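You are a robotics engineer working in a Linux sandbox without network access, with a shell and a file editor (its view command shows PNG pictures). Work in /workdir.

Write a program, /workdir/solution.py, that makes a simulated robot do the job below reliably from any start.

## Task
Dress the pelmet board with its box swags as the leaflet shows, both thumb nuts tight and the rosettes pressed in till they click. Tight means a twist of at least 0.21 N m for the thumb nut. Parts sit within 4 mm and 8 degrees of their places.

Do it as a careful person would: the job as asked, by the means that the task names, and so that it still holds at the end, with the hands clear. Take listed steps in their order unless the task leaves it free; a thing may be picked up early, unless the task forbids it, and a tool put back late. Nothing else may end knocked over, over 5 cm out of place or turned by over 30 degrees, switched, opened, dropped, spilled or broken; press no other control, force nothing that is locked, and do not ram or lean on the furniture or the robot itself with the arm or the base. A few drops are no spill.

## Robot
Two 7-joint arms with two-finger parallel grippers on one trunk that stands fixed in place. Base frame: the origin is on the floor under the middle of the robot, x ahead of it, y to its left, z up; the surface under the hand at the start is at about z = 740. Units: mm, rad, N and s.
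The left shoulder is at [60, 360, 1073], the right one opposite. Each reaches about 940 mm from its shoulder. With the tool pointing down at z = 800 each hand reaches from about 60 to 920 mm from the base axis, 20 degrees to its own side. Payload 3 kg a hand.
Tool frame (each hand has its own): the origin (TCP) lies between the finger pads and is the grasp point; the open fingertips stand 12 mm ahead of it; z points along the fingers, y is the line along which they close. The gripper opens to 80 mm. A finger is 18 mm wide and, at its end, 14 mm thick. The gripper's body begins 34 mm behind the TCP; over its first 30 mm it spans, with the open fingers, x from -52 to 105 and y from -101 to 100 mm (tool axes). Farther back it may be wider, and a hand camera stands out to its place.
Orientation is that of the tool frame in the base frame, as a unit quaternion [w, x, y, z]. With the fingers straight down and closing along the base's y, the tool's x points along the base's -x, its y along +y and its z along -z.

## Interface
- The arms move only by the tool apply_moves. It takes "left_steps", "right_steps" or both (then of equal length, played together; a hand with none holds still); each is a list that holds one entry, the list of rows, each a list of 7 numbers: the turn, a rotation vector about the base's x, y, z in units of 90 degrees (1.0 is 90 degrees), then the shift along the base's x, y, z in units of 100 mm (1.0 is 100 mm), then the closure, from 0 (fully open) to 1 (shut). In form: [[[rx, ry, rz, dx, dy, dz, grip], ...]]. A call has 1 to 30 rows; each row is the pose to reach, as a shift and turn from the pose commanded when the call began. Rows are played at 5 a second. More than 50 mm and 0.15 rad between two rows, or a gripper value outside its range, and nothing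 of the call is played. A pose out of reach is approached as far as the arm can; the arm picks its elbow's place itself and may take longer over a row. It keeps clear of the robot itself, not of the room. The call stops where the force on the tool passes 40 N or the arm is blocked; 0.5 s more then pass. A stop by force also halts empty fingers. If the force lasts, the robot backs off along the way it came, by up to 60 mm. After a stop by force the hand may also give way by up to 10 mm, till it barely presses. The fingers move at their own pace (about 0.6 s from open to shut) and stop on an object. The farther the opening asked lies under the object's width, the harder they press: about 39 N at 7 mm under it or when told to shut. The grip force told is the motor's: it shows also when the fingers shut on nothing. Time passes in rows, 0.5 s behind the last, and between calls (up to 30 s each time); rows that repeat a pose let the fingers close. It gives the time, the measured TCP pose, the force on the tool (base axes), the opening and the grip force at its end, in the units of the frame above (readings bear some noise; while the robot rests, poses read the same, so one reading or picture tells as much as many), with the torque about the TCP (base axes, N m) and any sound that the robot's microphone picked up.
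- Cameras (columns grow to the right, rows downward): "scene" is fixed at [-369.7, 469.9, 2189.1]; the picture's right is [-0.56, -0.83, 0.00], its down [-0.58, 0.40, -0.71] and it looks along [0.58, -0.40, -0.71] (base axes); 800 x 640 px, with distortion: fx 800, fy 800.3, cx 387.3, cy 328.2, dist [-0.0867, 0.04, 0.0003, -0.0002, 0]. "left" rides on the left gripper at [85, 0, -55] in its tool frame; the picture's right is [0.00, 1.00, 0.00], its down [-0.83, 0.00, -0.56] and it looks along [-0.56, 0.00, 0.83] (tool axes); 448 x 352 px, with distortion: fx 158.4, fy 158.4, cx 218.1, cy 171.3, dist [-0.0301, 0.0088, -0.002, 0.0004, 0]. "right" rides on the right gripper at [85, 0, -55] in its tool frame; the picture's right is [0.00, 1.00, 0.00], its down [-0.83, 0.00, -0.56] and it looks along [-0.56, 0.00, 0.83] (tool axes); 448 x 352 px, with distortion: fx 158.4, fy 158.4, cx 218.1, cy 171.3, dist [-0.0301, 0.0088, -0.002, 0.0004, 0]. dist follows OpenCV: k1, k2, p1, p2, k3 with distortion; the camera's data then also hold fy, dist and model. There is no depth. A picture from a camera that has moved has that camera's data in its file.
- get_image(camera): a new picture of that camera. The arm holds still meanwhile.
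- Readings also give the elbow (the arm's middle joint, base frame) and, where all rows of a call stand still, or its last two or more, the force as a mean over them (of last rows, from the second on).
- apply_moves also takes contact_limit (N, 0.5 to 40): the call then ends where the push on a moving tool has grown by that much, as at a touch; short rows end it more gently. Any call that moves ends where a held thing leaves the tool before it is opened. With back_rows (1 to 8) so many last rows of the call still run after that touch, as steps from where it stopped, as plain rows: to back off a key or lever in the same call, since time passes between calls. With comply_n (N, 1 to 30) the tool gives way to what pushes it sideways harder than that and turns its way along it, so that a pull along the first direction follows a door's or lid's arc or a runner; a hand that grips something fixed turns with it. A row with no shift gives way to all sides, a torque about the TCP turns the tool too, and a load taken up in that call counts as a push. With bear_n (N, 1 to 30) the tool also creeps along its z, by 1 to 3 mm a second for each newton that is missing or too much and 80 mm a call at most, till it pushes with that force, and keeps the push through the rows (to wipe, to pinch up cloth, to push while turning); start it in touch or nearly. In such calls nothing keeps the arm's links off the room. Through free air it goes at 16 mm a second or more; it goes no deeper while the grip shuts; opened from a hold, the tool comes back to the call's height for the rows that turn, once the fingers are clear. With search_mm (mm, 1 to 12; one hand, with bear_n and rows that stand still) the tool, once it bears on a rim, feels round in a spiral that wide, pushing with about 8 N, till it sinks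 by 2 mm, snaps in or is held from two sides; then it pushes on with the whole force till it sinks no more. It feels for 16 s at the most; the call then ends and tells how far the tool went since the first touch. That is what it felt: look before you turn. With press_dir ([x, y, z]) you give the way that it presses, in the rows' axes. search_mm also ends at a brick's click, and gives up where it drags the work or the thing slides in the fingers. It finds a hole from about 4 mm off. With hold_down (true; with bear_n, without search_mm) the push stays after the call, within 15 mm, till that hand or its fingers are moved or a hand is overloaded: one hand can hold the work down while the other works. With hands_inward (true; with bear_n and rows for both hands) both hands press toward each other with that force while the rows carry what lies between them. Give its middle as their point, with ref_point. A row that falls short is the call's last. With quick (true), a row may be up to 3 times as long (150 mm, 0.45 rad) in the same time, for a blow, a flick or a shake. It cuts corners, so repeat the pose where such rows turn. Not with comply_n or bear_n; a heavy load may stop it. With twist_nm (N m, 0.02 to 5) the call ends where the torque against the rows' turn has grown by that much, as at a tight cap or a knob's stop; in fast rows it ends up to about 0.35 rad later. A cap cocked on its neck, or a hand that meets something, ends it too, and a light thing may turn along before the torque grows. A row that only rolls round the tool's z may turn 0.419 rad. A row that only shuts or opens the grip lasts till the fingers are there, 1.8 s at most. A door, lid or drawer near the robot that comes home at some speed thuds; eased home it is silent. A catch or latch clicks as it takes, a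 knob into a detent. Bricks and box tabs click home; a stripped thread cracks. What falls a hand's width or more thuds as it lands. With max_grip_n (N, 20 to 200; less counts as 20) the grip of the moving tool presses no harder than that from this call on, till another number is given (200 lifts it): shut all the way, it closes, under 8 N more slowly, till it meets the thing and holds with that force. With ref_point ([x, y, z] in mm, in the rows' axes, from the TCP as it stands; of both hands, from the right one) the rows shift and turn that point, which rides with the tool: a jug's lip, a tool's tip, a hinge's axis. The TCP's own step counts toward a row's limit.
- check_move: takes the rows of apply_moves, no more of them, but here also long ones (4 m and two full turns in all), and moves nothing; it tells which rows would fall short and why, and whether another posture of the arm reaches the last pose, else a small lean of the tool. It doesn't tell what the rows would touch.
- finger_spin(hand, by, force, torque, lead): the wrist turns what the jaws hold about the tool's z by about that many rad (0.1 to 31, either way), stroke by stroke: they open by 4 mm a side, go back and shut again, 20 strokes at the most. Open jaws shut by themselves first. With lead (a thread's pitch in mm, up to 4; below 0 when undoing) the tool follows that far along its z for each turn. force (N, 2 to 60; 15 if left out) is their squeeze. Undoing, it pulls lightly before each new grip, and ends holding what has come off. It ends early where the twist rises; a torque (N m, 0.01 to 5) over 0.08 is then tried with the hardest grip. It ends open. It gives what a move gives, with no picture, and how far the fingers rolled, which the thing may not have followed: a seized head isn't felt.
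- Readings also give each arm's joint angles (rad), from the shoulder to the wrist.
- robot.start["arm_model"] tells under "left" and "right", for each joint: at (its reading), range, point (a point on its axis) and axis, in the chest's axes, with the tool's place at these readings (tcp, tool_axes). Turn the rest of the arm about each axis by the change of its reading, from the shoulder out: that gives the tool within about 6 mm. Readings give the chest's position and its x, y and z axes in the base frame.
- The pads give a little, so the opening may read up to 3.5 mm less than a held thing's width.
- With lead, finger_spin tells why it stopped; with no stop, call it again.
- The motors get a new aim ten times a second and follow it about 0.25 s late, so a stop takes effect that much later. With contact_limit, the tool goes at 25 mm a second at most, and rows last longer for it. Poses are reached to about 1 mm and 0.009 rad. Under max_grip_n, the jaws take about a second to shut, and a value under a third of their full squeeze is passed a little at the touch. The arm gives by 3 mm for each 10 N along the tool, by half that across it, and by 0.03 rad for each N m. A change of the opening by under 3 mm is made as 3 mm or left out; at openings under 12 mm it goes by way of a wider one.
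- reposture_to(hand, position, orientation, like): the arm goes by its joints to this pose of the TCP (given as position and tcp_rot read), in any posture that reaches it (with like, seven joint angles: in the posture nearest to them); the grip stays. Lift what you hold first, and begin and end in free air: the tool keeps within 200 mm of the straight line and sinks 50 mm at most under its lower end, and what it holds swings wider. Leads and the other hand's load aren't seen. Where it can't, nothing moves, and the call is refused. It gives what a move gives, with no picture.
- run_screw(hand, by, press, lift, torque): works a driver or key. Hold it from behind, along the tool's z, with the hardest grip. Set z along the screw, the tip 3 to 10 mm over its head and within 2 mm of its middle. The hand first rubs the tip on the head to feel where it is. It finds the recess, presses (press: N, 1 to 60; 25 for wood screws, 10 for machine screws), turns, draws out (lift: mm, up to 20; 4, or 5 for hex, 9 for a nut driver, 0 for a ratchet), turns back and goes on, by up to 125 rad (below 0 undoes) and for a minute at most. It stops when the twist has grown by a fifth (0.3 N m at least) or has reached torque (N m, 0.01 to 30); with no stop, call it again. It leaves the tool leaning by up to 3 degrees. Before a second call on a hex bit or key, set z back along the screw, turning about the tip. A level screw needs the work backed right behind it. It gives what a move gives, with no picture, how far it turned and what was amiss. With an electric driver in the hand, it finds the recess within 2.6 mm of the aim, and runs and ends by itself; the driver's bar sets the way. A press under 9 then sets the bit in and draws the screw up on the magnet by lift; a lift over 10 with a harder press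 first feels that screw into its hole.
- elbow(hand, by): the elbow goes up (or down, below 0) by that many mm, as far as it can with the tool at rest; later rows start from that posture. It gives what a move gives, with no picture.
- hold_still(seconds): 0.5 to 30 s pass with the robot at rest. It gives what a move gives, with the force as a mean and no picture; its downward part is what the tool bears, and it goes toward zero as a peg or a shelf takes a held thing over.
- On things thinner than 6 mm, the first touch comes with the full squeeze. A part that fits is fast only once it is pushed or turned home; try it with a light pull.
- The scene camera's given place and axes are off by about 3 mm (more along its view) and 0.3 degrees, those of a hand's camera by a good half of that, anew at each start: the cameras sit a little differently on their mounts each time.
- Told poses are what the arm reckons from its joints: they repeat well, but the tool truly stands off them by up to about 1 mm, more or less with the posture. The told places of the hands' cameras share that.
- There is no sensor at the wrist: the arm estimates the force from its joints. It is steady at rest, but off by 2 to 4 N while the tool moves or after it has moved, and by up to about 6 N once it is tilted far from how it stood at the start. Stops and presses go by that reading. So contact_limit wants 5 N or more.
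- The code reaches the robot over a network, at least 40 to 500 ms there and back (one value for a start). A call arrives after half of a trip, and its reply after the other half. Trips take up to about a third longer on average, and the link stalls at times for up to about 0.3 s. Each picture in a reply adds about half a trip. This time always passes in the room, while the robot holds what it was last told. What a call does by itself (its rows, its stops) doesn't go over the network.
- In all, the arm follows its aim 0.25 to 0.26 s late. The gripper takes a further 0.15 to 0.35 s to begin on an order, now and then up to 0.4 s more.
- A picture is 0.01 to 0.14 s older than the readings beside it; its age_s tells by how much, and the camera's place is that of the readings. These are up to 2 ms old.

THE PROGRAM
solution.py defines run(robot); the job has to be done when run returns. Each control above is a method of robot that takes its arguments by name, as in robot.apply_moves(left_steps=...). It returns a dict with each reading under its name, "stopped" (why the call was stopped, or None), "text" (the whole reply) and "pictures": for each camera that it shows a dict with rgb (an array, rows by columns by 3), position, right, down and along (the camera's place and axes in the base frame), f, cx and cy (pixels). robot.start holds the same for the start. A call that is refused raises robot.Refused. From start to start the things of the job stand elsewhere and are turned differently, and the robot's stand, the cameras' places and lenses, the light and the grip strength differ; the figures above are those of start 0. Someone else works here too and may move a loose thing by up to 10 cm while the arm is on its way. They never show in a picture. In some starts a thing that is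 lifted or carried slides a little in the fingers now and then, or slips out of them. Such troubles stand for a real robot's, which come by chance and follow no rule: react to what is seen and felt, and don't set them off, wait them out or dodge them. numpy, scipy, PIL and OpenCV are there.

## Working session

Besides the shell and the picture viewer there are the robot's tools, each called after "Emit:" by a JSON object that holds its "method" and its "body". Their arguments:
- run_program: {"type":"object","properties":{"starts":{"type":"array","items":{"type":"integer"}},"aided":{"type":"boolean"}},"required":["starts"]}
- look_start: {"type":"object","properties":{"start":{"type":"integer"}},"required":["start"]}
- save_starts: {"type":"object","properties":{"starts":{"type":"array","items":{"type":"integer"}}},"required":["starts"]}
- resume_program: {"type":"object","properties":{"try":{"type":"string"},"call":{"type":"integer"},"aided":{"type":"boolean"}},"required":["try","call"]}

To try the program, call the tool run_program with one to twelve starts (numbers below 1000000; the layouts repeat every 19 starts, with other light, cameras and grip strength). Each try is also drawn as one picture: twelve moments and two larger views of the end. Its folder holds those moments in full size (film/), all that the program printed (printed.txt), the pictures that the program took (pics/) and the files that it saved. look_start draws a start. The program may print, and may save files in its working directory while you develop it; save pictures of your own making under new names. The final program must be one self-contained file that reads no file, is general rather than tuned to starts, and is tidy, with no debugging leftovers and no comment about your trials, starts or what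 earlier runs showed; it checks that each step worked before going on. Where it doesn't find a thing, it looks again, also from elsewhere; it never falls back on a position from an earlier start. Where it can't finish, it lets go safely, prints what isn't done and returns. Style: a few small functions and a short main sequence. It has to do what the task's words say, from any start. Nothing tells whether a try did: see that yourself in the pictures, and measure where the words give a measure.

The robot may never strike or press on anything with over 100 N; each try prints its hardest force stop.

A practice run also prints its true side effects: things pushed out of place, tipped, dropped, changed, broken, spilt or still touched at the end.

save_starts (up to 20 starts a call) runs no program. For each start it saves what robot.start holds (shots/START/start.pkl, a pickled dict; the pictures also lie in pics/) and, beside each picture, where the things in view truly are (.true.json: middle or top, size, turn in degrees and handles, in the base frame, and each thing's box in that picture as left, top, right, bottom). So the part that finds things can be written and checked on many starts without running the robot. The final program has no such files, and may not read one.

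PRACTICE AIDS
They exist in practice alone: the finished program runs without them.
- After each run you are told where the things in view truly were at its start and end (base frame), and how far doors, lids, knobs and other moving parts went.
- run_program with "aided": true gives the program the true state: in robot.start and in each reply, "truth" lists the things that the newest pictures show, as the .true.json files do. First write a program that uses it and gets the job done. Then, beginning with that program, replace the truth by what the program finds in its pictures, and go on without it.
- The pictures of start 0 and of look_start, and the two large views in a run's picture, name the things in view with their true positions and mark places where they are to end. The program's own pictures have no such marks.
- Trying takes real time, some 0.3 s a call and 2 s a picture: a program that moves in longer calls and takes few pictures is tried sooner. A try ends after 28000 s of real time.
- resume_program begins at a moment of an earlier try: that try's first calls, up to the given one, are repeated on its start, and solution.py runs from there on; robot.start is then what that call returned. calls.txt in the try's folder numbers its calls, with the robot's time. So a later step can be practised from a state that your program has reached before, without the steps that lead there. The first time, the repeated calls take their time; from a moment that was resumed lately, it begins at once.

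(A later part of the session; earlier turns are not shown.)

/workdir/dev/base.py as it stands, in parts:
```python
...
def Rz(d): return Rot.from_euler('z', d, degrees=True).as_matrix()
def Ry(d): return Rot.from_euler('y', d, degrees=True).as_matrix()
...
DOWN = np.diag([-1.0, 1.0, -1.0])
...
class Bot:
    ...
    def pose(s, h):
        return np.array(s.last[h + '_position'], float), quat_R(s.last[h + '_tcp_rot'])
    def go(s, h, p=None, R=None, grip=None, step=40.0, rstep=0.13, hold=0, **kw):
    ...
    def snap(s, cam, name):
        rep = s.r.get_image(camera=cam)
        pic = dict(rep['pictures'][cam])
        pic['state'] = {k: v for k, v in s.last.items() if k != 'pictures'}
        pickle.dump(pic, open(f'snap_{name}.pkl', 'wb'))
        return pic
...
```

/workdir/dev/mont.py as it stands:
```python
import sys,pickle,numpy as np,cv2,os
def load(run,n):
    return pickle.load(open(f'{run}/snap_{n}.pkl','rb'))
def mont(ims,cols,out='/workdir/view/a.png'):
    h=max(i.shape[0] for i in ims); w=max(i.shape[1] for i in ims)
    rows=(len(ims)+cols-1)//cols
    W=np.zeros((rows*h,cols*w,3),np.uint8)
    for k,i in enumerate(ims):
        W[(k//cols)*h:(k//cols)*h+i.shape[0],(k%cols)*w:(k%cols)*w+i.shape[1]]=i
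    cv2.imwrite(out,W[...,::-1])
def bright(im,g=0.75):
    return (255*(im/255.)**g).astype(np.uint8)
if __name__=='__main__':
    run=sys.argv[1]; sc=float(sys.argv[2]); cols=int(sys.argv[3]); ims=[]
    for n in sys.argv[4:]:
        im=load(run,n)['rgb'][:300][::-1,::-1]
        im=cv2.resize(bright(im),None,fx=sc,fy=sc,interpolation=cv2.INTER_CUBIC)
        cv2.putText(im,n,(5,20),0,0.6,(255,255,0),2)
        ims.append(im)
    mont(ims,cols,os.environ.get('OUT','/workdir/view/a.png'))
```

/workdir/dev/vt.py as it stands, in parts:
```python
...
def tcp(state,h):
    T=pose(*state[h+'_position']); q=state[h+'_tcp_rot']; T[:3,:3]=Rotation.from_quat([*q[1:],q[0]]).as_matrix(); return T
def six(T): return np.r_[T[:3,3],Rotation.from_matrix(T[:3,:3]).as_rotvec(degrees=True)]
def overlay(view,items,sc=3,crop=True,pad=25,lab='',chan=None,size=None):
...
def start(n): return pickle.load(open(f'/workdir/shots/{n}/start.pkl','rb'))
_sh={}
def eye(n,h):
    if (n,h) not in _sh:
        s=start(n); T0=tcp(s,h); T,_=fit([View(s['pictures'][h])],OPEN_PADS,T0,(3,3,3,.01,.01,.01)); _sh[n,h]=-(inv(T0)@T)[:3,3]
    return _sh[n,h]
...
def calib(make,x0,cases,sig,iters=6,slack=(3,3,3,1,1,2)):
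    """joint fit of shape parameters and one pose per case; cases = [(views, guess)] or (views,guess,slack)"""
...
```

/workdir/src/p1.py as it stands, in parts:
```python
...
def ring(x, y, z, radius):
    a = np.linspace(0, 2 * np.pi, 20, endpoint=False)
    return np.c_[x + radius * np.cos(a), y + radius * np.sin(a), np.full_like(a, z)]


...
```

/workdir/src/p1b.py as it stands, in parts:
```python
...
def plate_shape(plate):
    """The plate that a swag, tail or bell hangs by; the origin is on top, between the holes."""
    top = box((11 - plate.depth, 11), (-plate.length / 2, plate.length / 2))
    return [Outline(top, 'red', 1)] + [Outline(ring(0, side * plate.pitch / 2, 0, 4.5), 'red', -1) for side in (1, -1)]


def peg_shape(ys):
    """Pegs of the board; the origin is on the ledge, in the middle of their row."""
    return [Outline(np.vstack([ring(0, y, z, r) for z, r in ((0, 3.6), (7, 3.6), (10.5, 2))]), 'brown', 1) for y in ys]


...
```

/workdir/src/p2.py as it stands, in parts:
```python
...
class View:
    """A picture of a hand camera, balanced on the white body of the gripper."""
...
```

View /workdir/view/a.png

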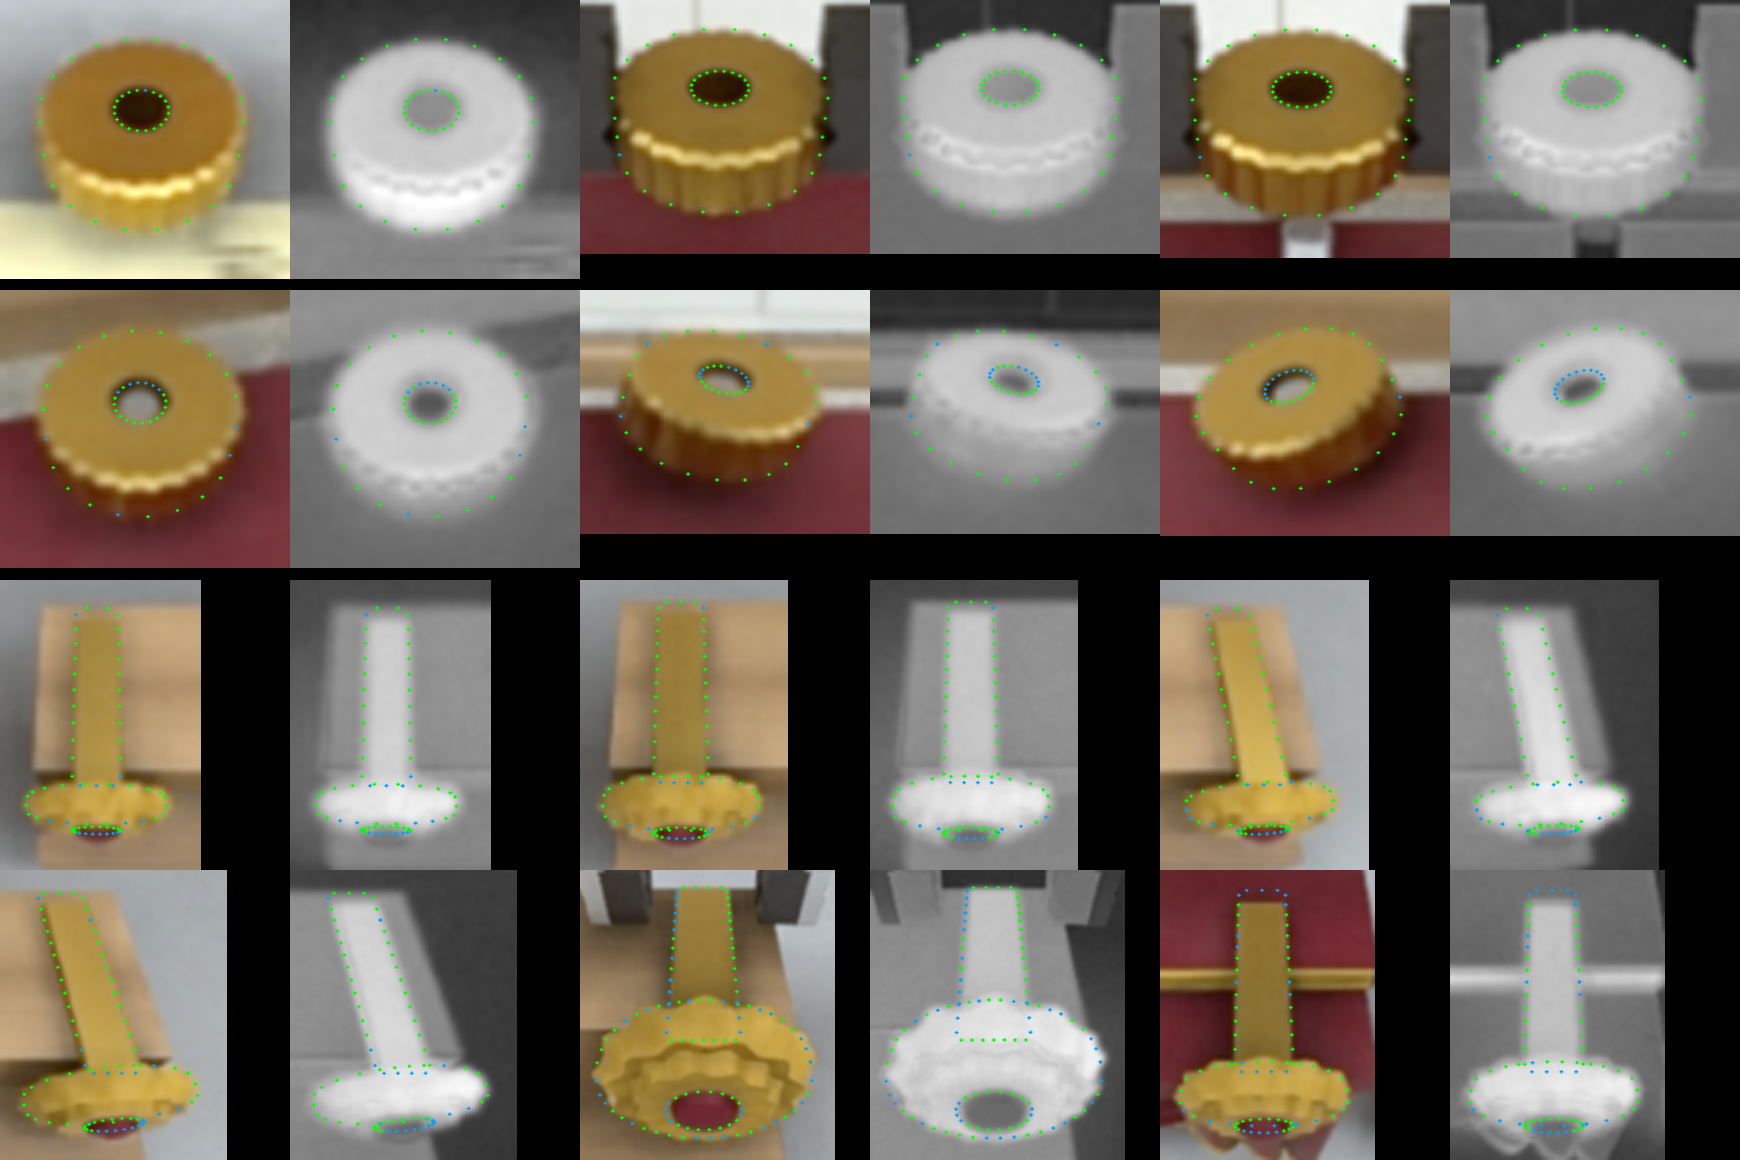

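```bash
cd /workdir && cat > dev/e20.py <<'EOF'
def run(robot):
    b = Bot(robot); RR = Rz(90) @ DOWN; RL = Rz(-90) @ DOWN; TB = Ry(-25) @ Rz(-179) @ DOWN
    def at(h, p, R, name, up=1040):
        p0, R0 = b.pose(h)
        if p0[2] < up: b.go(h, [p0[0], p0[1], up], R0)
        if p[2] < up: b.go(h, [p[0], p[1], up], R)
        b.go(h, p, R, hold=1); b.snap(h, name)
    h = 'left'
    at(h, [677, 250, 1075], DOWN, 'L_racks')
    at(h, [591, 259, 930], RL, 'L_swag'); at(h, [733, 160, 966], RL, 'L_tail')
    at(h, [690, 52, 985], RL, 'L_tailpegs'); at(h, [690, -12, 985], RL, 'L_swagpegs')
    b.go('right', [400, -560, 1180], DOWN)
    at(h, [738, 260, 967], TB, 'L_bell'); at(h, [689, -150, 985], TB, 'L_bellpegs')
    at(h, [400, 560, 1180], RL, 'L_park')
    h = 'right'
    at(h, [717, -150, 1055], DOWN, 'R_board'); at(h, [607, -150, 1035], DOWN, 'R_table')
    nuts = [t['centre'] for t in robot.start['truth'] if 'nut' in t['name']]
    x, y, _ = nuts[0]
    at(h, [x, y, 800], DOWN, 'R_nut0'); at(h, [x - 15, y, 830], Rz(45) @ DOWN, 'R_nut0b', 0); at(h, [x - 15, y, 830], Rz(-45) @ DOWN, 'R_nut0c', 0)
    x, y, _ = nuts[-1]
    at(h, [x, y, 800], DOWN, 'R_nut1', 830)
    at(h, [764, -40, 1000], DOWN, 'R_studL'); at(h, [764, -260, 1000], DOWN, 'R_studR', 0)
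    at(h, [690, -212, 1000], RR, 'R_strippegs'); at(h, [690, -288, 985], RR, 'R_swagpegs', 0); at(h, [690, -352, 985], RR, 'R_tailpegs', 0)
    at(h, [733, -460, 966], RR, 'R_tail'); at(h, [591, -559, 930], RR, 'R_swag'); at(h, [760, -590, 950], RR, 'R_rosside')
    at(h, [677, -550, 1075], DOWN, 'R_racks'); at(h, [740, -460, 980], DOWN, 'R_tailb'); at(h, [597, -535, 950], DOWN, 'R_swagb')
    at(h, [787, -590, 960], DOWN, 'R_roshigh'); at(h, [787, -590, 880], DOWN, 'R_roslow', 0)
    at(h, [600, -560, 1100], DOWN, 'R_end')
EOF
cat dev/base.py dev/e20.py > solution.py
```

```text
(no output)
```

Emit:
{"method": "run_program", "body": {"starts": [0,1,2,3,4,5,6,7,8,9,10,12], "aided": true}}

```text
start 0: the program ran to its end; ended at 110 s after 90 calls; force stops 0; side effects: none; picture: runs/029_start0/film.png
truly, at the start (base frame, mm): sample swag middle [587.0, 235.0, 815.0], turned -90.0 degrees; sample swag middle [587.0, -535.0, 815.0], turned -90.0 degrees; pleated tail middle [733.0, 160.0, 832.0], turned -90.0 degrees; pleated tail middle [733.0, -460.0, 832.0], turned -90.0 degrees; fabric bell middle [732.0, 260.0, 858.0], turned -90.0 degrees; cover strip middle [647.0, -173.0, 756.0], turned -90.0 degrees; thumb nut middle [576.0, -149.0, 747.0], turned -62.0 degrees; gold rosette middle [760.0, -554.0, 814.0], turned -90.0 degrees; thumb nut middle [548.0, -91.0, 747.0], turned -84.0 degrees; gold rosette middle [760.0, -626.0, 814.0], turned -90.0 degrees
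truly, at the end (base frame, mm): sample swag middle [587.0, 235.0, 815.0], turned -90.0 degrees; sample swag middle [587.0, -535.0, 815.0], turned -90.0 degrees; pleated tail middle [733.0, 160.0, 832.0], turned -90.0 degrees; pleated tail middle [733.0, -460.0, 832.0], turned -90.0 degrees; fabric bell middle [732.0, 260.0, 858.0], turned -90.0 degrees; cover strip middle [647.0, -173.0, 756.0], turned -90.0 degrees; thumb nut middle [576.0, -149.0, 747.0], turned -62.0 degrees; gold rosette middle [760.0, -554.0, 814.0], turned -90.0 degrees; thumb nut middle [548.0, -91.0, 747.0], turned -84.0 degrees; gold rosette middle [760.0, -626.0, 814.0], turned -90.0 degrees

start 1: the program ran to its end; ended at 117 s after 90 calls; force stops 0; side effects: none; picture: runs/029_start1/film.png
truly, at the start (base frame, mm): sample swag middle [587.0, 235.0, 815.0], turned -90.0 degrees; sample swag middle [587.0, -535.0, 815.0], turned -90.0 degrees; pleated tail middle [733.0, 160.0, 832.0], turned -90.0 degrees; pleated tail middle [733.0, -460.0, 832.0], turned -90.0 degrees; fabric bell middle [732.0, 260.0, 858.0], turned -90.0 degrees; cover strip middle [665.0, -131.0, 756.0], turned -95.0 degrees; thumb nut middle [560.0, -51.0, 747.0], turned -120.0 degrees; gold rosette middle [760.0, -554.0, 814.0], turned -90.0 degrees; thumb nut middle [583.0, -154.0, 747.0], turned -87.0 degrees; gold rosette middle [760.0, -626.0, 814.0], turned -90.0 degrees
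truly, at the end (base frame, mm): sample swag middle [587.0, 235.0, 815.0], turned -90.0 degrees; sample swag middle [587.0, -535.0, 815.0], turned -90.0 degrees; pleated tail middle [733.0, 160.0, 832.0], turned -90.0 degrees; pleated tail middle [733.0, -460.0, 832.0], turned -90.0 degrees; fabric bell middle [732.0, 260.0, 858.0], turned -90.0 degrees; cover strip middle [665.0, -131.0, 756.0], turned -95.0 degrees; thumb nut middle [560.0, -51.0, 747.0], turned -120.0 degrees; gold rosette middle [760.0, -554.0, 814.0], turned -90.0 degrees; thumb nut middle [583.0, -154.0, 747.0], turned -87.0 degrees; gold rosette middle [760.0, -626.0, 814.0], turned -90.0 degrees

start 2: the program ran to its end; ended at 134 s after 91 calls; force stops 0; side effects: none; picture: runs/029_start2/film.png
truly, at the start (base frame, mm): sample swag middle [587.0, 235.0, 815.0], turned -90.0 degrees; sample swag middle [587.0, -535.0, 815.0], turned -90.0 degrees; pleated tail middle [733.0, 160.0, 832.0], turned -90.0 degrees; pleated tail middle [733.0, -460.0, 832.0], turned -90.0 degrees; fabric bell middle [732.0, 260.0, 858.0], turned -90.0 degrees; cover strip middle [650.0, -170.0, 756.0], turned -90.0 degrees; thumb nut middle [586.0, -142.0, 747.0], turned -96.0 degrees; gold rosette middle [761.0, -554.0, 814.0], turned -90.0 degrees; thumb nut middle [573.0, -209.0, 747.0], turned -102.0 degrees; gold rosette middle [761.0, -626.0, 814.0], turned -90.0 degrees
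truly, at the end (base frame, mm): sample swag middle [587.0, 235.0, 815.0], turned -90.0 degrees; sample swag middle [587.0, -535.0, 815.0], turned -90.0 degrees; pleated tail middle [733.0, 160.0, 832.0], turned -90.0 degrees; pleated tail middle [733.0, -460.0, 832.0], turned -90.0 degrees; fabric bell middle [732.0, 260.0, 858.0], turned -90.0 degrees; cover strip middle [650.0, -170.0, 756.0], turned -90.0 degrees; thumb nut middle [586.0, -142.0, 747.0], turned -96.0 degrees; gold rosette middle [761.0, -554.0, 814.0], turned -90.0 degrees; thumb nut middle [573.0, -209.0, 747.0], turned -102.0 degrees; gold rosette middle [761.0, -626.0, 814.0], turned -90.0 degrees

start 3: the program ran to its end; ended at 117 s after 91 calls; force stops 0; side effects: none; picture: runs/029_start3/film.png
truly, at the start (base frame, mm): sample swag middle [587.0, 235.0, 815.0], turned -90.0 degrees; sample swag middle [587.0, -535.0, 815.0], turned -90.0 degrees; pleated tail middle [733.0, 160.0, 832.0], turned -90.0 degrees; pleated tail middle [733.0, -460.0, 832.0], turned -90.0 degrees; fabric bell middle [732.0, 260.0, 858.0], turned -90.0 degrees; cover strip middle [657.0, -127.0, 756.0], turned -90.0 degrees; thumb nut middle [576.0, -159.0, 747.0], turned -100.0 degrees; gold rosette middle [760.0, -554.0, 814.0], turned -90.0 degrees; thumb nut middle [569.0, -102.0, 747.0], turned -119.0 degrees; gold rosette middle [760.0, -626.0, 814.0], turned -90.0 degrees
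truly, at the end (base frame, mm): sample swag middle [587.0, 235.0, 815.0], turned -90.0 degrees; sample swag middle [587.0, -535.0, 815.0], turned -90.0 degrees; pleated tail middle [733.0, 160.0, 832.0], turned -90.0 degrees; pleated tail middle [733.0, -460.0, 832.0], turned -90.0 degrees; fabric bell middle [732.0, 260.0, 858.0], turned -90.0 degrees; cover strip middle [657.0, -127.0, 756.0], turned -90.0 degrees; thumb nut middle [576.0, -159.0, 747.0], turned -100.0 degrees; gold rosette middle [760.0, -554.0, 814.0], turned -90.0 degrees; thumb nut middle [569.0, -102.0, 747.0], turned -119.0 degrees; gold rosette middle [760.0, -626.0, 814.0], turned -90.0 degrees

start 4: the program ran to its end; ended at 112 s after 91 calls; force stops 0; side effects: none; picture: runs/029_start4/film.png
truly, at the start (base frame, mm): sample swag middle [587.0, 235.0, 815.0], turned -90.0 degrees; sample swag middle [587.0, -535.0, 815.0], turned -90.0 degrees; pleated tail middle [733.0, 160.0, 832.0], turned -90.0 degrees; pleated tail middle [733.0, -460.0, 832.0], turned -90.0 degrees; fabric bell middle [732.0, 260.0, 858.0], turned -90.0 degrees; cover strip middle [667.0, -142.0, 756.0], turned -99.0 degrees; thumb nut middle [555.0, -64.0, 747.0], turned -104.0 degrees; gold rosette middle [760.0, -554.0, 814.0], turned -90.0 degrees; thumb nut middle [551.0, -140.0, 747.0], turned -95.0 degrees; gold rosette middle [760.0, -626.0, 814.0], turned -90.0 degrees
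truly, at the end (base frame, mm): sample swag middle [587.0, 235.0, 815.0], turned -90.0 degrees; sample swag middle [587.0, -535.0, 815.0], turned -90.0 degrees; pleated tail middle [733.0, 160.0, 832.0], turned -90.0 degrees; pleated tail middle [733.0, -460.0, 832.0], turned -90.0 degrees; fabric bell middle [732.0, 260.0, 858.0], turned -90.0 degrees; cover strip middle [667.0, -142.0, 756.0], turned -99.0 degrees; thumb nut middle [555.0, -64.0, 747.0], turned -104.0 degrees; gold rosette middle [760.0, -554.0, 814.0], turned -90.0 degrees; thumb nut middle [551.0, -140.0, 747.0], turned -95.0 degrees; gold rosette middle [760.0, -626.0, 814.0], turned -90.0 degrees

start 5: the program ran to its end; ended at 130 s after 91 calls; force stops 0; side effects: none; picture: runs/029_start5/film.png
truly, at the start (base frame, mm): sample swag middle [587.0, 235.0, 815.0], turned -90.0 degrees; sample swag middle [587.0, -535.0, 815.0], turned -90.0 degrees; pleated tail middle [733.0, 160.0, 832.0], turned -90.0 degrees; pleated tail middle [733.0, -460.0, 832.0], turned -90.0 degrees; fabric bell middle [732.0, 260.0, 858.0], turned -90.0 degrees; cover strip middle [641.0, -157.0, 756.0], turned -87.0 degrees; thumb nut middle [552.0, -100.0, 747.0], turned -100.0 degrees; gold rosette middle [760.0, -554.0, 814.0], turned -90.0 degrees; thumb nut middle [552.0, -173.0, 747.0], turned -115.0 degrees; gold rosette middle [760.0, -626.0, 814.0], turned -90.0 degrees
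truly, at the end (base frame, mm): sample swag middle [587.0, 235.0, 815.0], turned -90.0 degrees; sample swag middle [587.0, -535.0, 815.0], turned -90.0 degrees; pleated tail middle [733.0, 160.0, 832.0], turned -90.0 degrees; pleated tail middle [733.0, -460.0, 832.0], turned -90.0 degrees; fabric bell middle [732.0, 260.0, 858.0], turned -90.0 degrees; cover strip middle [641.0, -157.0, 756.0], turned -87.0 degrees; thumb nut middle [552.0, -100.0, 747.0], turned -100.0 degrees; gold rosette middle [760.0, -554.0, 814.0], turned -90.0 degrees; thumb nut middle [552.0, -173.0, 747.0], turned -115.0 degrees; gold rosette middle [760.0, -626.0, 814.0], turned -90.0 degrees

start 6: the program ran to its end; ended at 117 s after 91 calls; force stops 0; side effects: none; picture: runs/029_start6/film.png
truly, at the start (base frame, mm): sample swag middle [587.0, 235.0, 815.0], turned -90.0 degrees; sample swag middle [587.0, -535.0, 815.0], turned -90.0 degrees; pleated tail middle [733.0, 160.0, 832.0], turned -90.0 degrees; pleated tail middle [733.0, -460.0, 832.0], turned -90.0 degrees; fabric bell middle [732.0, 260.0, 858.0], turned -90.0 degrees; cover strip middle [679.0, -151.0, 756.0], turned -88.0 degrees; thumb nut middle [558.0, -123.0, 747.0], turned -122.0 degrees; gold rosette middle [760.0, -554.0, 814.0], turned -90.0 degrees; thumb nut middle [561.0, -233.0, 747.0], turned -81.0 degrees; gold rosette middle [760.0, -626.0, 814.0], turned -90.0 degrees
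truly, at the end (base frame, mm): sample swag middle [587.0, 235.0, 815.0], turned -90.0 degrees; sample swag middle [587.0, -535.0, 815.0], turned -90.0 degrees; pleated tail middle [733.0, 160.0, 832.0], turned -90.0 degrees; pleated tail middle [733.0, -460.0, 832.0], turned -90.0 degrees; fabric bell middle [732.0, 260.0, 858.0], turned -90.0 degrees; cover strip middle [679.0, -151.0, 756.0], turned -88.0 degrees; thumb nut middle [558.0, -123.0, 747.0], turned -122.0 degrees; gold rosette middle [760.0, -554.0, 814.0], turned -90.0 degrees; thumb nut middle [561.0, -233.0, 747.0], turned -81.0 degrees; gold rosette middle [760.0, -626.0, 814.0], turned -90.0 degrees

start 7: the program ran to its end; ended at 119 s after 91 calls; force stops 0; side effects: none; picture: runs/029_start7/film.png
truly, at the start (base frame, mm): sample swag middle [587.0, 235.0, 815.0], turned -90.0 degrees; sample swag middle [587.0, -535.0, 815.0], turned -90.0 degrees; pleated tail middle [733.0, 160.0, 832.0], turned -90.0 degrees; pleated tail middle [733.0, -460.0, 832.0], turned -90.0 degrees; fabric bell middle [732.0, 260.0, 858.0], turned -90.0 degrees; cover strip middle [650.0, -135.0, 756.0], turned -86.0 degrees; thumb nut middle [554.0, -52.0, 747.0], turned -74.0 degrees; gold rosette middle [760.0, -554.0, 814.0], turned -90.0 degrees; thumb nut middle [550.0, -140.0, 747.0], turned -80.0 degrees; gold rosette middle [760.0, -626.0, 814.0], turned -90.0 degrees; pelmet leaflet middle [1068.0, -148.0, 973.0], turned -90.0 degrees
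truly, at the end (base frame, mm): sample swag middle [587.0, 235.0, 815.0], turned -90.0 degrees; sample swag middle [587.0, -535.0, 815.0], turned -90.0 degrees; pleated tail middle [733.0, 160.0, 832.0], turned -90.0 degrees; pleated tail middle [733.0, -460.0, 832.0], turned -90.0 degrees; fabric bell middle [732.0, 260.0, 858.0], turned -90.0 degrees; cover strip middle [650.0, -135.0, 756.0], turned -86.0 degrees; thumb nut middle [554.0, -52.0, 747.0], turned -74.0 degrees; gold rosette middle [760.0, -554.0, 814.0], turned -90.0 degrees; thumb nut middle [550.0, -140.0, 747.0], turned -80.0 degrees; gold rosette middle [760.0, -626.0, 814.0], turned -90.0 degrees

start 8: the program ran to its end; ended at 121 s after 90 calls; force stops 0; side effects: none; picture: runs/029_start8/film.png
truly, at the start (base frame, mm): sample swag middle [587.0, 235.0, 815.0], turned -90.0 degrees; sample swag middle [587.0, -535.0, 815.0], turned -90.0 degrees; pleated tail middle [733.0, 160.0, 832.0], turned -90.0 degrees; pleated tail middle [733.0, -460.0, 832.0], turned -90.0 degrees; fabric bell middle [732.0, 260.0, 858.0], turned -90.0 degrees; cover strip middle [645.0, -171.0, 756.0], turned -91.0 degrees; thumb nut middle [560.0, -121.0, 747.0], turned -105.0 degrees; gold rosette middle [760.0, -554.0, 814.0], turned -90.0 degrees; thumb nut middle [556.0, -189.0, 747.0], turned -74.0 degrees; gold rosette middle [760.0, -626.0, 814.0], turned -90.0 degrees
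truly, at the end (base frame, mm): sample swag middle [587.0, 235.0, 815.0], turned -90.0 degrees; sample swag middle [587.0, -535.0, 815.0], turned -90.0 degrees; pleated tail middle [733.0, 160.0, 832.0], turned -90.0 degrees; pleated tail middle [733.0, -460.0, 832.0], turned -90.0 degrees; fabric bell middle [732.0, 260.0, 858.0], turned -90.0 degrees; cover strip middle [645.0, -171.0, 756.0], turned -91.0 degrees; thumb nut middle [560.0, -121.0, 747.0], turned -105.0 degrees; gold rosette middle [760.0, -554.0, 814.0], turned -90.0 degrees; thumb nut middle [556.0, -189.0, 747.0], turned -74.0 degrees; gold rosette middle [760.0, -626.0, 814.0], turned -90.0 degrees

start 9: the program ran to its end; ended at 112 s after 90 calls; force stops 0; side effects: none; picture: runs/029_start9/film.png
truly, at the start (base frame, mm): sample swag middle [587.0, 235.0, 815.0], turned -90.0 degrees; sample swag middle [587.0, -535.0, 815.0], turned -90.0 degrees; pleated tail middle [733.0, 160.0, 832.0], turned -90.0 degrees; pleated tail middle [733.0, -460.0, 832.0], turned -90.0 degrees; fabric bell middle [732.0, 260.0, 858.0], turned -90.0 degrees; cover strip middle [685.0, -147.0, 756.0], turned -89.0 degrees; thumb nut middle [598.0, -89.0, 747.0], turned -63.0 degrees; gold rosette middle [761.0, -554.0, 814.0], turned -90.0 degrees; thumb nut middle [617.0, -241.0, 747.0], turned -79.0 degrees; gold rosette middle [761.0, -626.0, 814.0], turned -90.0 degrees
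truly, at the end (base frame, mm): sample swag middle [587.0, 235.0, 815.0], turned -90.0 degrees; sample swag middle [587.0, -535.0, 815.0], turned -90.0 degrees; pleated tail middle [733.0, 160.0, 832.0], turned -90.0 degrees; pleated tail middle [733.0, -460.0, 832.0], turned -90.0 degrees; fabric bell middle [732.0, 260.0, 858.0], turned -90.0 degrees; cover strip middle [685.0, -147.0, 756.0], turned -89.0 degrees; thumb nut middle [598.0, -89.0, 747.0], turned -63.0 degrees; gold rosette middle [761.0, -554.0, 814.0], turned -90.0 degrees; thumb nut middle [617.0, -241.0, 747.0], turned -79.0 degrees; gold rosette middle [761.0, -626.0, 814.0], turned -90.0 degrees

start 10: the program ran to its end; ended at 129 s after 90 calls; force stops 0; side effects: none; picture: runs/029_start10/film.png
truly, at the start (base frame, mm): sample swag middle [587.0, 235.0, 815.0], turned -90.0 degrees; sample swag middle [587.0, -535.0, 815.0], turned -90.0 degrees; pleated tail middle [733.0, 160.0, 832.0], turned -90.0 degrees; pleated tail middle [733.0, -460.0, 832.0], turned -90.0 degrees; fabric bell middle [732.0, 260.0, 858.0], turned -90.0 degrees; cover strip middle [641.0, -142.0, 756.0], turned -89.0 degrees; thumb nut middle [546.0, -117.0, 747.0], turned -81.0 degrees; gold rosette middle [760.0, -554.0, 814.0], turned -90.0 degrees; thumb nut middle [577.0, -243.0, 747.0], turned -85.0 degrees; gold rosette middle [760.0, -626.0, 814.0], turned -90.0 degrees
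truly, at the end (base frame, mm): sample swag middle [587.0, 235.0, 815.0], turned -90.0 degrees; sample swag middle [587.0, -535.0, 815.0], turned -90.0 degrees; pleated tail middle [733.0, 160.0, 832.0], turned -90.0 degrees; pleated tail middle [733.0, -460.0, 832.0], turned -90.0 degrees; fabric bell middle [732.0, 260.0, 858.0], turned -90.0 degrees; cover strip middle [641.0, -142.0, 756.0], turned -89.0 degrees; thumb nut middle [546.0, -117.0, 747.0], turned -81.0 degrees; gold rosette middle [760.0, -554.0, 814.0], turned -90.0 degrees; thumb nut middle [577.0, -243.0, 747.0], turned -85.0 degrees; gold rosette middle [760.0, -626.0, 814.0], turned -90.0 degrees

start 12: the program ran to its end; ended at 109 s after 90 calls; force stops 0; side effects: none; picture: runs/029_start12/film.png
truly, at the start (base frame, mm): sample swag middle [587.0, 235.0, 815.0], turned -90.0 degrees; sample swag middle [587.0, -535.0, 815.0], turned -90.0 degrees; pleated tail middle [733.0, 160.0, 832.0], turned -90.0 degrees; pleated tail middle [733.0, -460.0, 832.0], turned -90.0 degrees; fabric bell middle [732.0, 260.0, 858.0], turned -90.0 degrees; cover strip middle [676.0, -141.0, 756.0], turned -94.0 degrees; thumb nut middle [555.0, -13.0, 747.0], turned -107.0 degrees; gold rosette middle [760.0, -554.0, 814.0], turned -90.0 degrees; thumb nut middle [550.0, -263.0, 747.0], turned -116.0 degrees; gold rosette middle [760.0, -626.0, 814.0], turned -90.0 degrees
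truly, at the end (base frame, mm): sample swag middle [587.0, 235.0, 815.0], turned -90.0 degrees; sample swag middle [587.0, -535.0, 815.0], turned -90.0 degrees; pleated tail middle [733.0, 160.0, 832.0], turned -90.0 degrees; pleated tail middle [733.0, -460.0, 832.0], turned -90.0 degrees; fabric bell middle [732.0, 260.0, 858.0], turned -90.0 degrees; cover strip middle [676.0, -141.0, 756.0], turned -94.0 degrees; thumb nut middle [555.0, -13.0, 747.0], turned -107.0 degrees; gold rosette middle [760.0, -554.0, 814.0], turned -90.0 degrees; thumb nut middle [550.0, -263.0, 747.0], turned -116.0 degrees; gold rosette middle [760.0, -626.0, 814.0], turned -90.0 degrees
```

```bash
cd /workdir
cat >> dev/vt.py <<'EOF'
NS=[0,1,2,3,4,5,6,7,8,9,10,12]
def cal(n,name,shift=True):
    h='left' if name[0]=='L' else 'right'
    p=load(f'/workdir/runs/029_start{n}',name); T=tcp(p['state'],h)
    v=View(p,T[:3,:3]@eye(n,h) if shift else 0.0); v.tool=T; v.state=p['state']; v.n=n; v.h=h; return v
EOF
cat > /tmp/t7.py <<'EOF'
exec(open('/workdir/dev/vt.py').read())
names='L_racks L_swag L_tail L_tailpegs L_swagpegs L_bell L_bellpegs L_park R_board R_table R_nut0 R_nut1 R_studL R_strippegs R_swagpegs R_tailpegs R_tail R_swag R_racks R_roshigh'.split()
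for n in NS:
    for h in 'LR':
        o=[];s=[]
        for name in names:
            if name[0]!=h: continue
            v=cal(n,name,False); T,sh=fit([v],OPEN_PADS,v.tool,(3,3,3,.01,.01,.01)); o.append(-(inv(v.tool)@T)[:3,3]); s.append(sh.min())
        print(n,h,'start',eye(n,v.h),'median',np.median(o,0),'sd',np.std(o,0),np.round([min(s),np.median(s)],2))
S=(4,4,4,.3,.3,2)
def stat(name,shape,g,S):
    r=[fit([cal(n,name)],shape,pose(*g),S) for n in NS]; a=np.array([six(T) for T,_ in r]); print(f'{name:12s}',a.mean(0)[[0,1,2,5]],'sd',a.std(0)[[0,1,2,5]],np.min([s for _,s in r],0))
for name,pl,g in [('R_swag',SWAG,(597,-535,882)),('R_swagb',SWAG,(597,-535,882)),('R_racks',SWAG,(597,-535,882)),('L_swag',SWAG,(597,235,882)),('L_racks',SWAG,(597,235,882)),('R_tail',TAIL,(747,-460,918)),('R_tailb',TAIL,(747,-460,918)),('R_racks',TAIL,(747,-460,918)),('L_tail',TAIL,(747,160,918)),('L_racks',TAIL,(747,160,918)),('L_bell',BELL,(747,260,918)),('L_racks',BELL,(747,260,918))]:
    stat(name,plate_shape(pl),g,S)
for name,ys in [('R_swagpegs',(-146,-184,-220)),('L_swagpegs',(146,184,220)),('L_bellpegs',(18,-18)),('L_tailpegs',(184,220)),('R_tailpegs',(-184,-220)),('R_board',PEG_YS),('R_table',PEG_YS),('R_studL',PEG_YS),('R_studR',PEG_YS),('R_strippegs',PEG_YS)]:
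    stat(name,peg_shape(ys),(737.5,-150,925),(3,3,3,.05,.05,.1))
EOF
python3 /tmp/t7.py
```

```text
0 L start [-0.06 -1.62 -1.06] median [-0.39 -1.48 -1.09] sd [0.27 0.23 0.2 ] [0.71 0.79]
0 R start [-0.75 -0.79  3.81] median [-0.65 -0.8   3.44] sd [0.28 0.34 1.71] [0.29 0.71]
1 L start [-1.13  0.92 -0.28] median [-1.16  1.13  0.1 ] sd [0.41 0.09 0.21] [0.75 0.81]
1 R start [ 1.4  -0.65 -1.43] median [ 1.35 -0.71 -1.31] sd [0.33 0.25 0.16] [0.75 0.79]
2 L start [-0.39  0.76 -0.87] median [-0.65  1.08 -0.82] sd [0.22 0.21 0.24] [0.67 0.79]
2 R start [ 1.26  0.45 -0.18] median [1.24 0.26 0.08] sd [0.23 0.34 0.28] [0.75 0.81]
3 L start [ 2.08  0.08 -1.98] median [ 1.97 -0.07 -1.98] sd [0.24 0.2  0.2 ] [0.71 0.81]
3 R start [0.15 0.91 0.76] median [-0.31  0.94  0.87] sd [0.29 0.14 0.34] [0.75 0.81]
4 L start [ 0.32 -0.25 -0.55] median [ 0.23  0.24 -0.53] sd [0.3  0.28 0.17] [0.75 0.79]
4 R start [ 1.25  0.05 -0.01] median [ 1.58  0.16 -0.15] sd [0.14 0.3  0.18] [0.71 0.79]
5 L start [-0.11  0.34  0.96] median [-0.03  0.47  0.98] sd [0.18 0.18 0.22] [0.76 0.84]
5 R start [-0.93 -0.83  2.48] median [-0.86 -0.84  2.51] sd [0.18 0.4  0.12] [0.36 0.71]
6 L start [ 0.31 -0.38  0.87] median [ 0.83 -0.28  0.82] sd [0.19 0.32 0.22] [0.75 0.79]
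6 R start [-0.31  0.15  3.83] median [-0.36 -0.17  3.82] sd [0.12 0.29 1.51] [0.33 0.88]
7 L start [-1.26  1.15  1.83] median [-1.27  1.17  2.06] sd [0.16 0.11 0.12] [0.62 0.81]
7 R start [-0.62  1.3  -0.29] median [-0.99  1.41 -0.71] sd [0.37 0.18 0.28] [0.58 0.79]
8 L start [-1.54  0.97  0.78] median [-1.17  0.4   0.51] sd [0.18 0.32 0.25] [0.72 0.84]
8 R start [-0.6  -0.03  0.61] median [-0.2  -0.2   0.38] sd [0.25 0.27 0.22] [0.71 0.79]
9 L start [-0.38 -0.47  0.32] median [ 0.02 -0.74  0.5 ] sd [0.11 0.3  0.23] [0.79 0.83]
9 R start [ 0.25  1.47 -1.6 ] median [ 0.22  1.24 -1.58] sd [0.18 0.38 0.28] [0.71 0.83]
10 L start [-1.34  0.01  1.46] median [-0.89  0.39  1.91] sd [0.41 0.25 0.16] [0.65 0.73]
10 R start [-1.    0.78 -1.58] median [-0.51  0.72 -1.62] sd [0.36 0.27 0.61] [0.42 0.79]
12 L start [ 3.19  0.17 -2.37] median [ 3.39 -0.22 -2.21] sd [0.25 0.17 0.16] [0.67 0.79]
12 R start [-2.4   2.31  2.2 ] median [-2.24  1.96  2.01] sd [0.19 0.27 0.16] [0.68 0.8 ]
R_swag       [ 596.76 -534.94  879.88   -0.19] sd [0.65 0.47 0.57 0.1 ] [0.67 0.6  0.8 ]
R_swagb      [ 596.18 -535.51  880.45   -0.19] sd [0.24 0.39 0.4  0.2 ] [0.94 0.4  0.3 ]
R_racks      [ 596.08 -535.64  879.68   -0.06] sd [0.54 0.7  0.56 0.16] [0.85 0.05 0.4 ]
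L_swag       [596.93 234.41 879.94  -0.08] sd [0.26 0.55 0.53 0.11] [0.67 0.75 0.65]
L_racks      [596.67 234.51 879.74  -0.03] sd [0.66 0.43 0.7  0.14] [0.81 0.   0.35]
R_tail       [ 746.8  -460.46  916.67   -0.14] sd [0.71 0.59 0.53 0.16] [0.58 0.5  0.6 ]
R_tailb      [ 746.69 -460.54  916.32   -0.03] sd [0.34 0.48 0.46 0.15] [0.88 0.7  0.7 ]
R_racks      [ 744.57 -462.11  917.97    0.01] sd [0.49 0.66 0.43 0.19] [0.74 0.45 0.45]
L_tail       [747.01 159.81 916.66  -0.09] sd [0.33 0.62 0.37 0.13] [0.61 0.85 0.7 ]
L_racks      [745.07 160.9  918.18  -0.07] sd [0.53 0.49 0.79 0.14] [0.71 0.55 0.6 ]
L_bell       [747.35 259.99 916.9    0.08] sd [0.5  0.48 0.34 0.15] [0.91 0.55 0.45]
L_racks      [746.64 259.42 916.04   0.1 ] sd [0.5  0.44 0.7  0.16] [0.69 0.5  0.45]
R_swagpegs   [ 736.79 -150.91  924.78    0.  ] sd [0.48 0.45 0.49 0.  ] [1.   1.   0.62]
L_swagpegs   [ 736.86 -149.64  924.98   -0.01] sd [0.28 0.47 0.31 0.  ] [1.   1.   0.62]
L_bellpegs   [ 737.39 -149.97  926.84   -0.  ] sd [0.52 0.58 0.28 0.  ] [1. 1.]
L_tailpegs   [ 736.85 -149.71  924.69    0.  ] sd [0.29 0.5  0.52 0.  ] [1. 1.]
R_tailpegs   [ 736.73 -151.11  924.86   -0.  ] sd [0.51 0.48 0.48 0.  ] [1. 1.]
R_board      [ 736.47 -150.74  924.25    0.  ] sd [0.48 0.8  0.33 0.11] [1. 1. 1. 1. 1. 1. 1. 1. 1. 1.]
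R_table      [ 736.28 -150.82  924.1    -0.  ] sd [0.36 0.76 0.48 0.07] [1. 1. 1. 1. 0. 0. 1. 1. 1. 1.]
R_studL      [ 736.76 -150.48  924.45    0.  ] sd [0.42 0.55 0.33 0.07] [1. 1. 1. 0. 1. 0. 1. 0. 1. 0.]
R_studR      [ 736.59 -150.61  924.44    0.  ] sd [0.37 0.63 0.57 0.08] [1.   1.   0.88 1.   0.   1.   0.   1.   0.   1.  ]
R_strippegs  [ 737.23 -150.56  923.96   -0.03] sd [0.47 0.62 0.72 0.04] [1.   1.   1.   1.   1.   0.59 0.88 0.   0.5  0.  ]
```

```bash
cd /workdir && cat >> dev/vt.py <<'EOF'
def eye2(n,h):
    """median pad offset over several calibration pictures"""
    if ('m',n,h) not in _sh:
        o=[]
        for name in (('L_racks','L_swag','L_tail','L_swagpegs','L_bell','L_park') if h=='left' else ('R_board','R_table','R_nut0','R_tail','R_swag','R_racks','R_roshigh')):
            v=cal(n,name,False); T,sh=fit([v],OPEN_PADS,v.tool@pose(*-eye(n,h)),(3,3,3,.01,.01,.01)); o.append(-(inv(v.tool)@T)[:3,3])
        _sh['m',n,h]=np.median(o,0)
    return _sh['m',n,h]
def cal2(n,name):
    v=cal(n,name,False); v.eye=v.eye+v.tool[:3,:3]@eye2(n,v.h); return v
def allv(*names): return [cal2(n,name) for n in NS for name in names]
EOF
cat > /tmp/t8.py <<'EOF'
exec(open('/workdir/dev/vt.py').read())
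def pl(p): return [Outline(box((p[3]-p[1],p[3]),(-p[0]/2,p[0]/2)),'red',1)]+[Outline(ring(0,s*p[2]/2,0,p[4]),'red',-1) for s in (1,-1)]
S=(9,9,9,.05,.05,.3); ims=[]
def show(make,x,C,Ts,k=4):
    for c,T in zip(C,Ts):
        print('   ',six(T))
        for v in c[0][:k]: ims.append(overlay(v,[(make(x),T)],size=(290,250),pad=8))
C=[(allv('R_swag','R_swagb','R_racks'),pose(597,-535,880.5),S),(allv('L_swag','L_racks'),pose(597,235,880.5),S)]
x,Ts=calib(pl,np.array([104,34,64,11,4.5]),C,3.,4); print('swag',x); show(pl,x,C,Ts,3)
C=[(allv('R_tail','R_tailb','R_racks'),pose(747,-460,917),S),(allv('L_tail','L_racks'),pose(747,160,917),S)]
x,Ts=calib(pl,np.array([64,50,36,11,4.5]),C,3.,4); print('tail',x); show(pl,x,C,Ts,3)
C=[(allv('L_bell','L_racks','L_tail'),pose(747,260,917),S)]
x,Ts=calib(pl,np.array([58,48,36,11,4.5]),C,3.,4); print('bell',x); show(pl,x,C,Ts,3)
def pegs(p): return [Outline(np.vstack([ring(0,s*y,z,r) for z,r in ((0,p[5]),(p[6],p[5]),(p[7],p[8]))]),'brown',1) for y in p[:5] for s in (1,-1)]
C=[([cal2(n,k) for n in NS[::2] for k in ('R_swagpegs','L_swagpegs','L_bellpegs','L_tailpegs','R_tailpegs','R_board','R_studL','R_studR')],pose(737,-150,925),S)]
x,Ts=calib(pegs,np.array([18,82,146,184,220,3.6,7,10.5,2]),C,3.,3); print('pegs',x); print(six(Ts[0]))
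for i,k in ((0,(7,)),(2,(0,1)),(3,(6,8))): ims.append(overlay(C[0][0][i],[([pegs(x)[j] for j in k],Ts[0])],size=(290,250),pad=8))
mont(ims,6)
EOF
time python3 /tmp/t8.py
```

```text
swag [104.57  33.94  63.66  11.01   3.67]
    [ 596.25 -535.63  880.12    0.02   -0.02   -0.04]
    [596.77 234.77 879.95  -0.04  -0.    -0.06]
tail [64.86 50.32 36.13 11.46  3.86]
    [ 746.44 -460.58  916.02    0.01   -0.     -0.05]
    [746.82 159.35 915.49  -0.02  -0.     0.01]
bell [58.06 48.72 36.31 11.94  4.02]
    [746.58 259.94 915.43  -0.     0.01   0.04]
pegs [ 18.07  82.13 146.27 184.39 220.39   3.79   7.36   9.52   2.58]
[ 736.91 -150.27  924.29    0.01   -0.      0.03]
real	0m23.452s
user	0m32.375s
sys	0m0.321s
```

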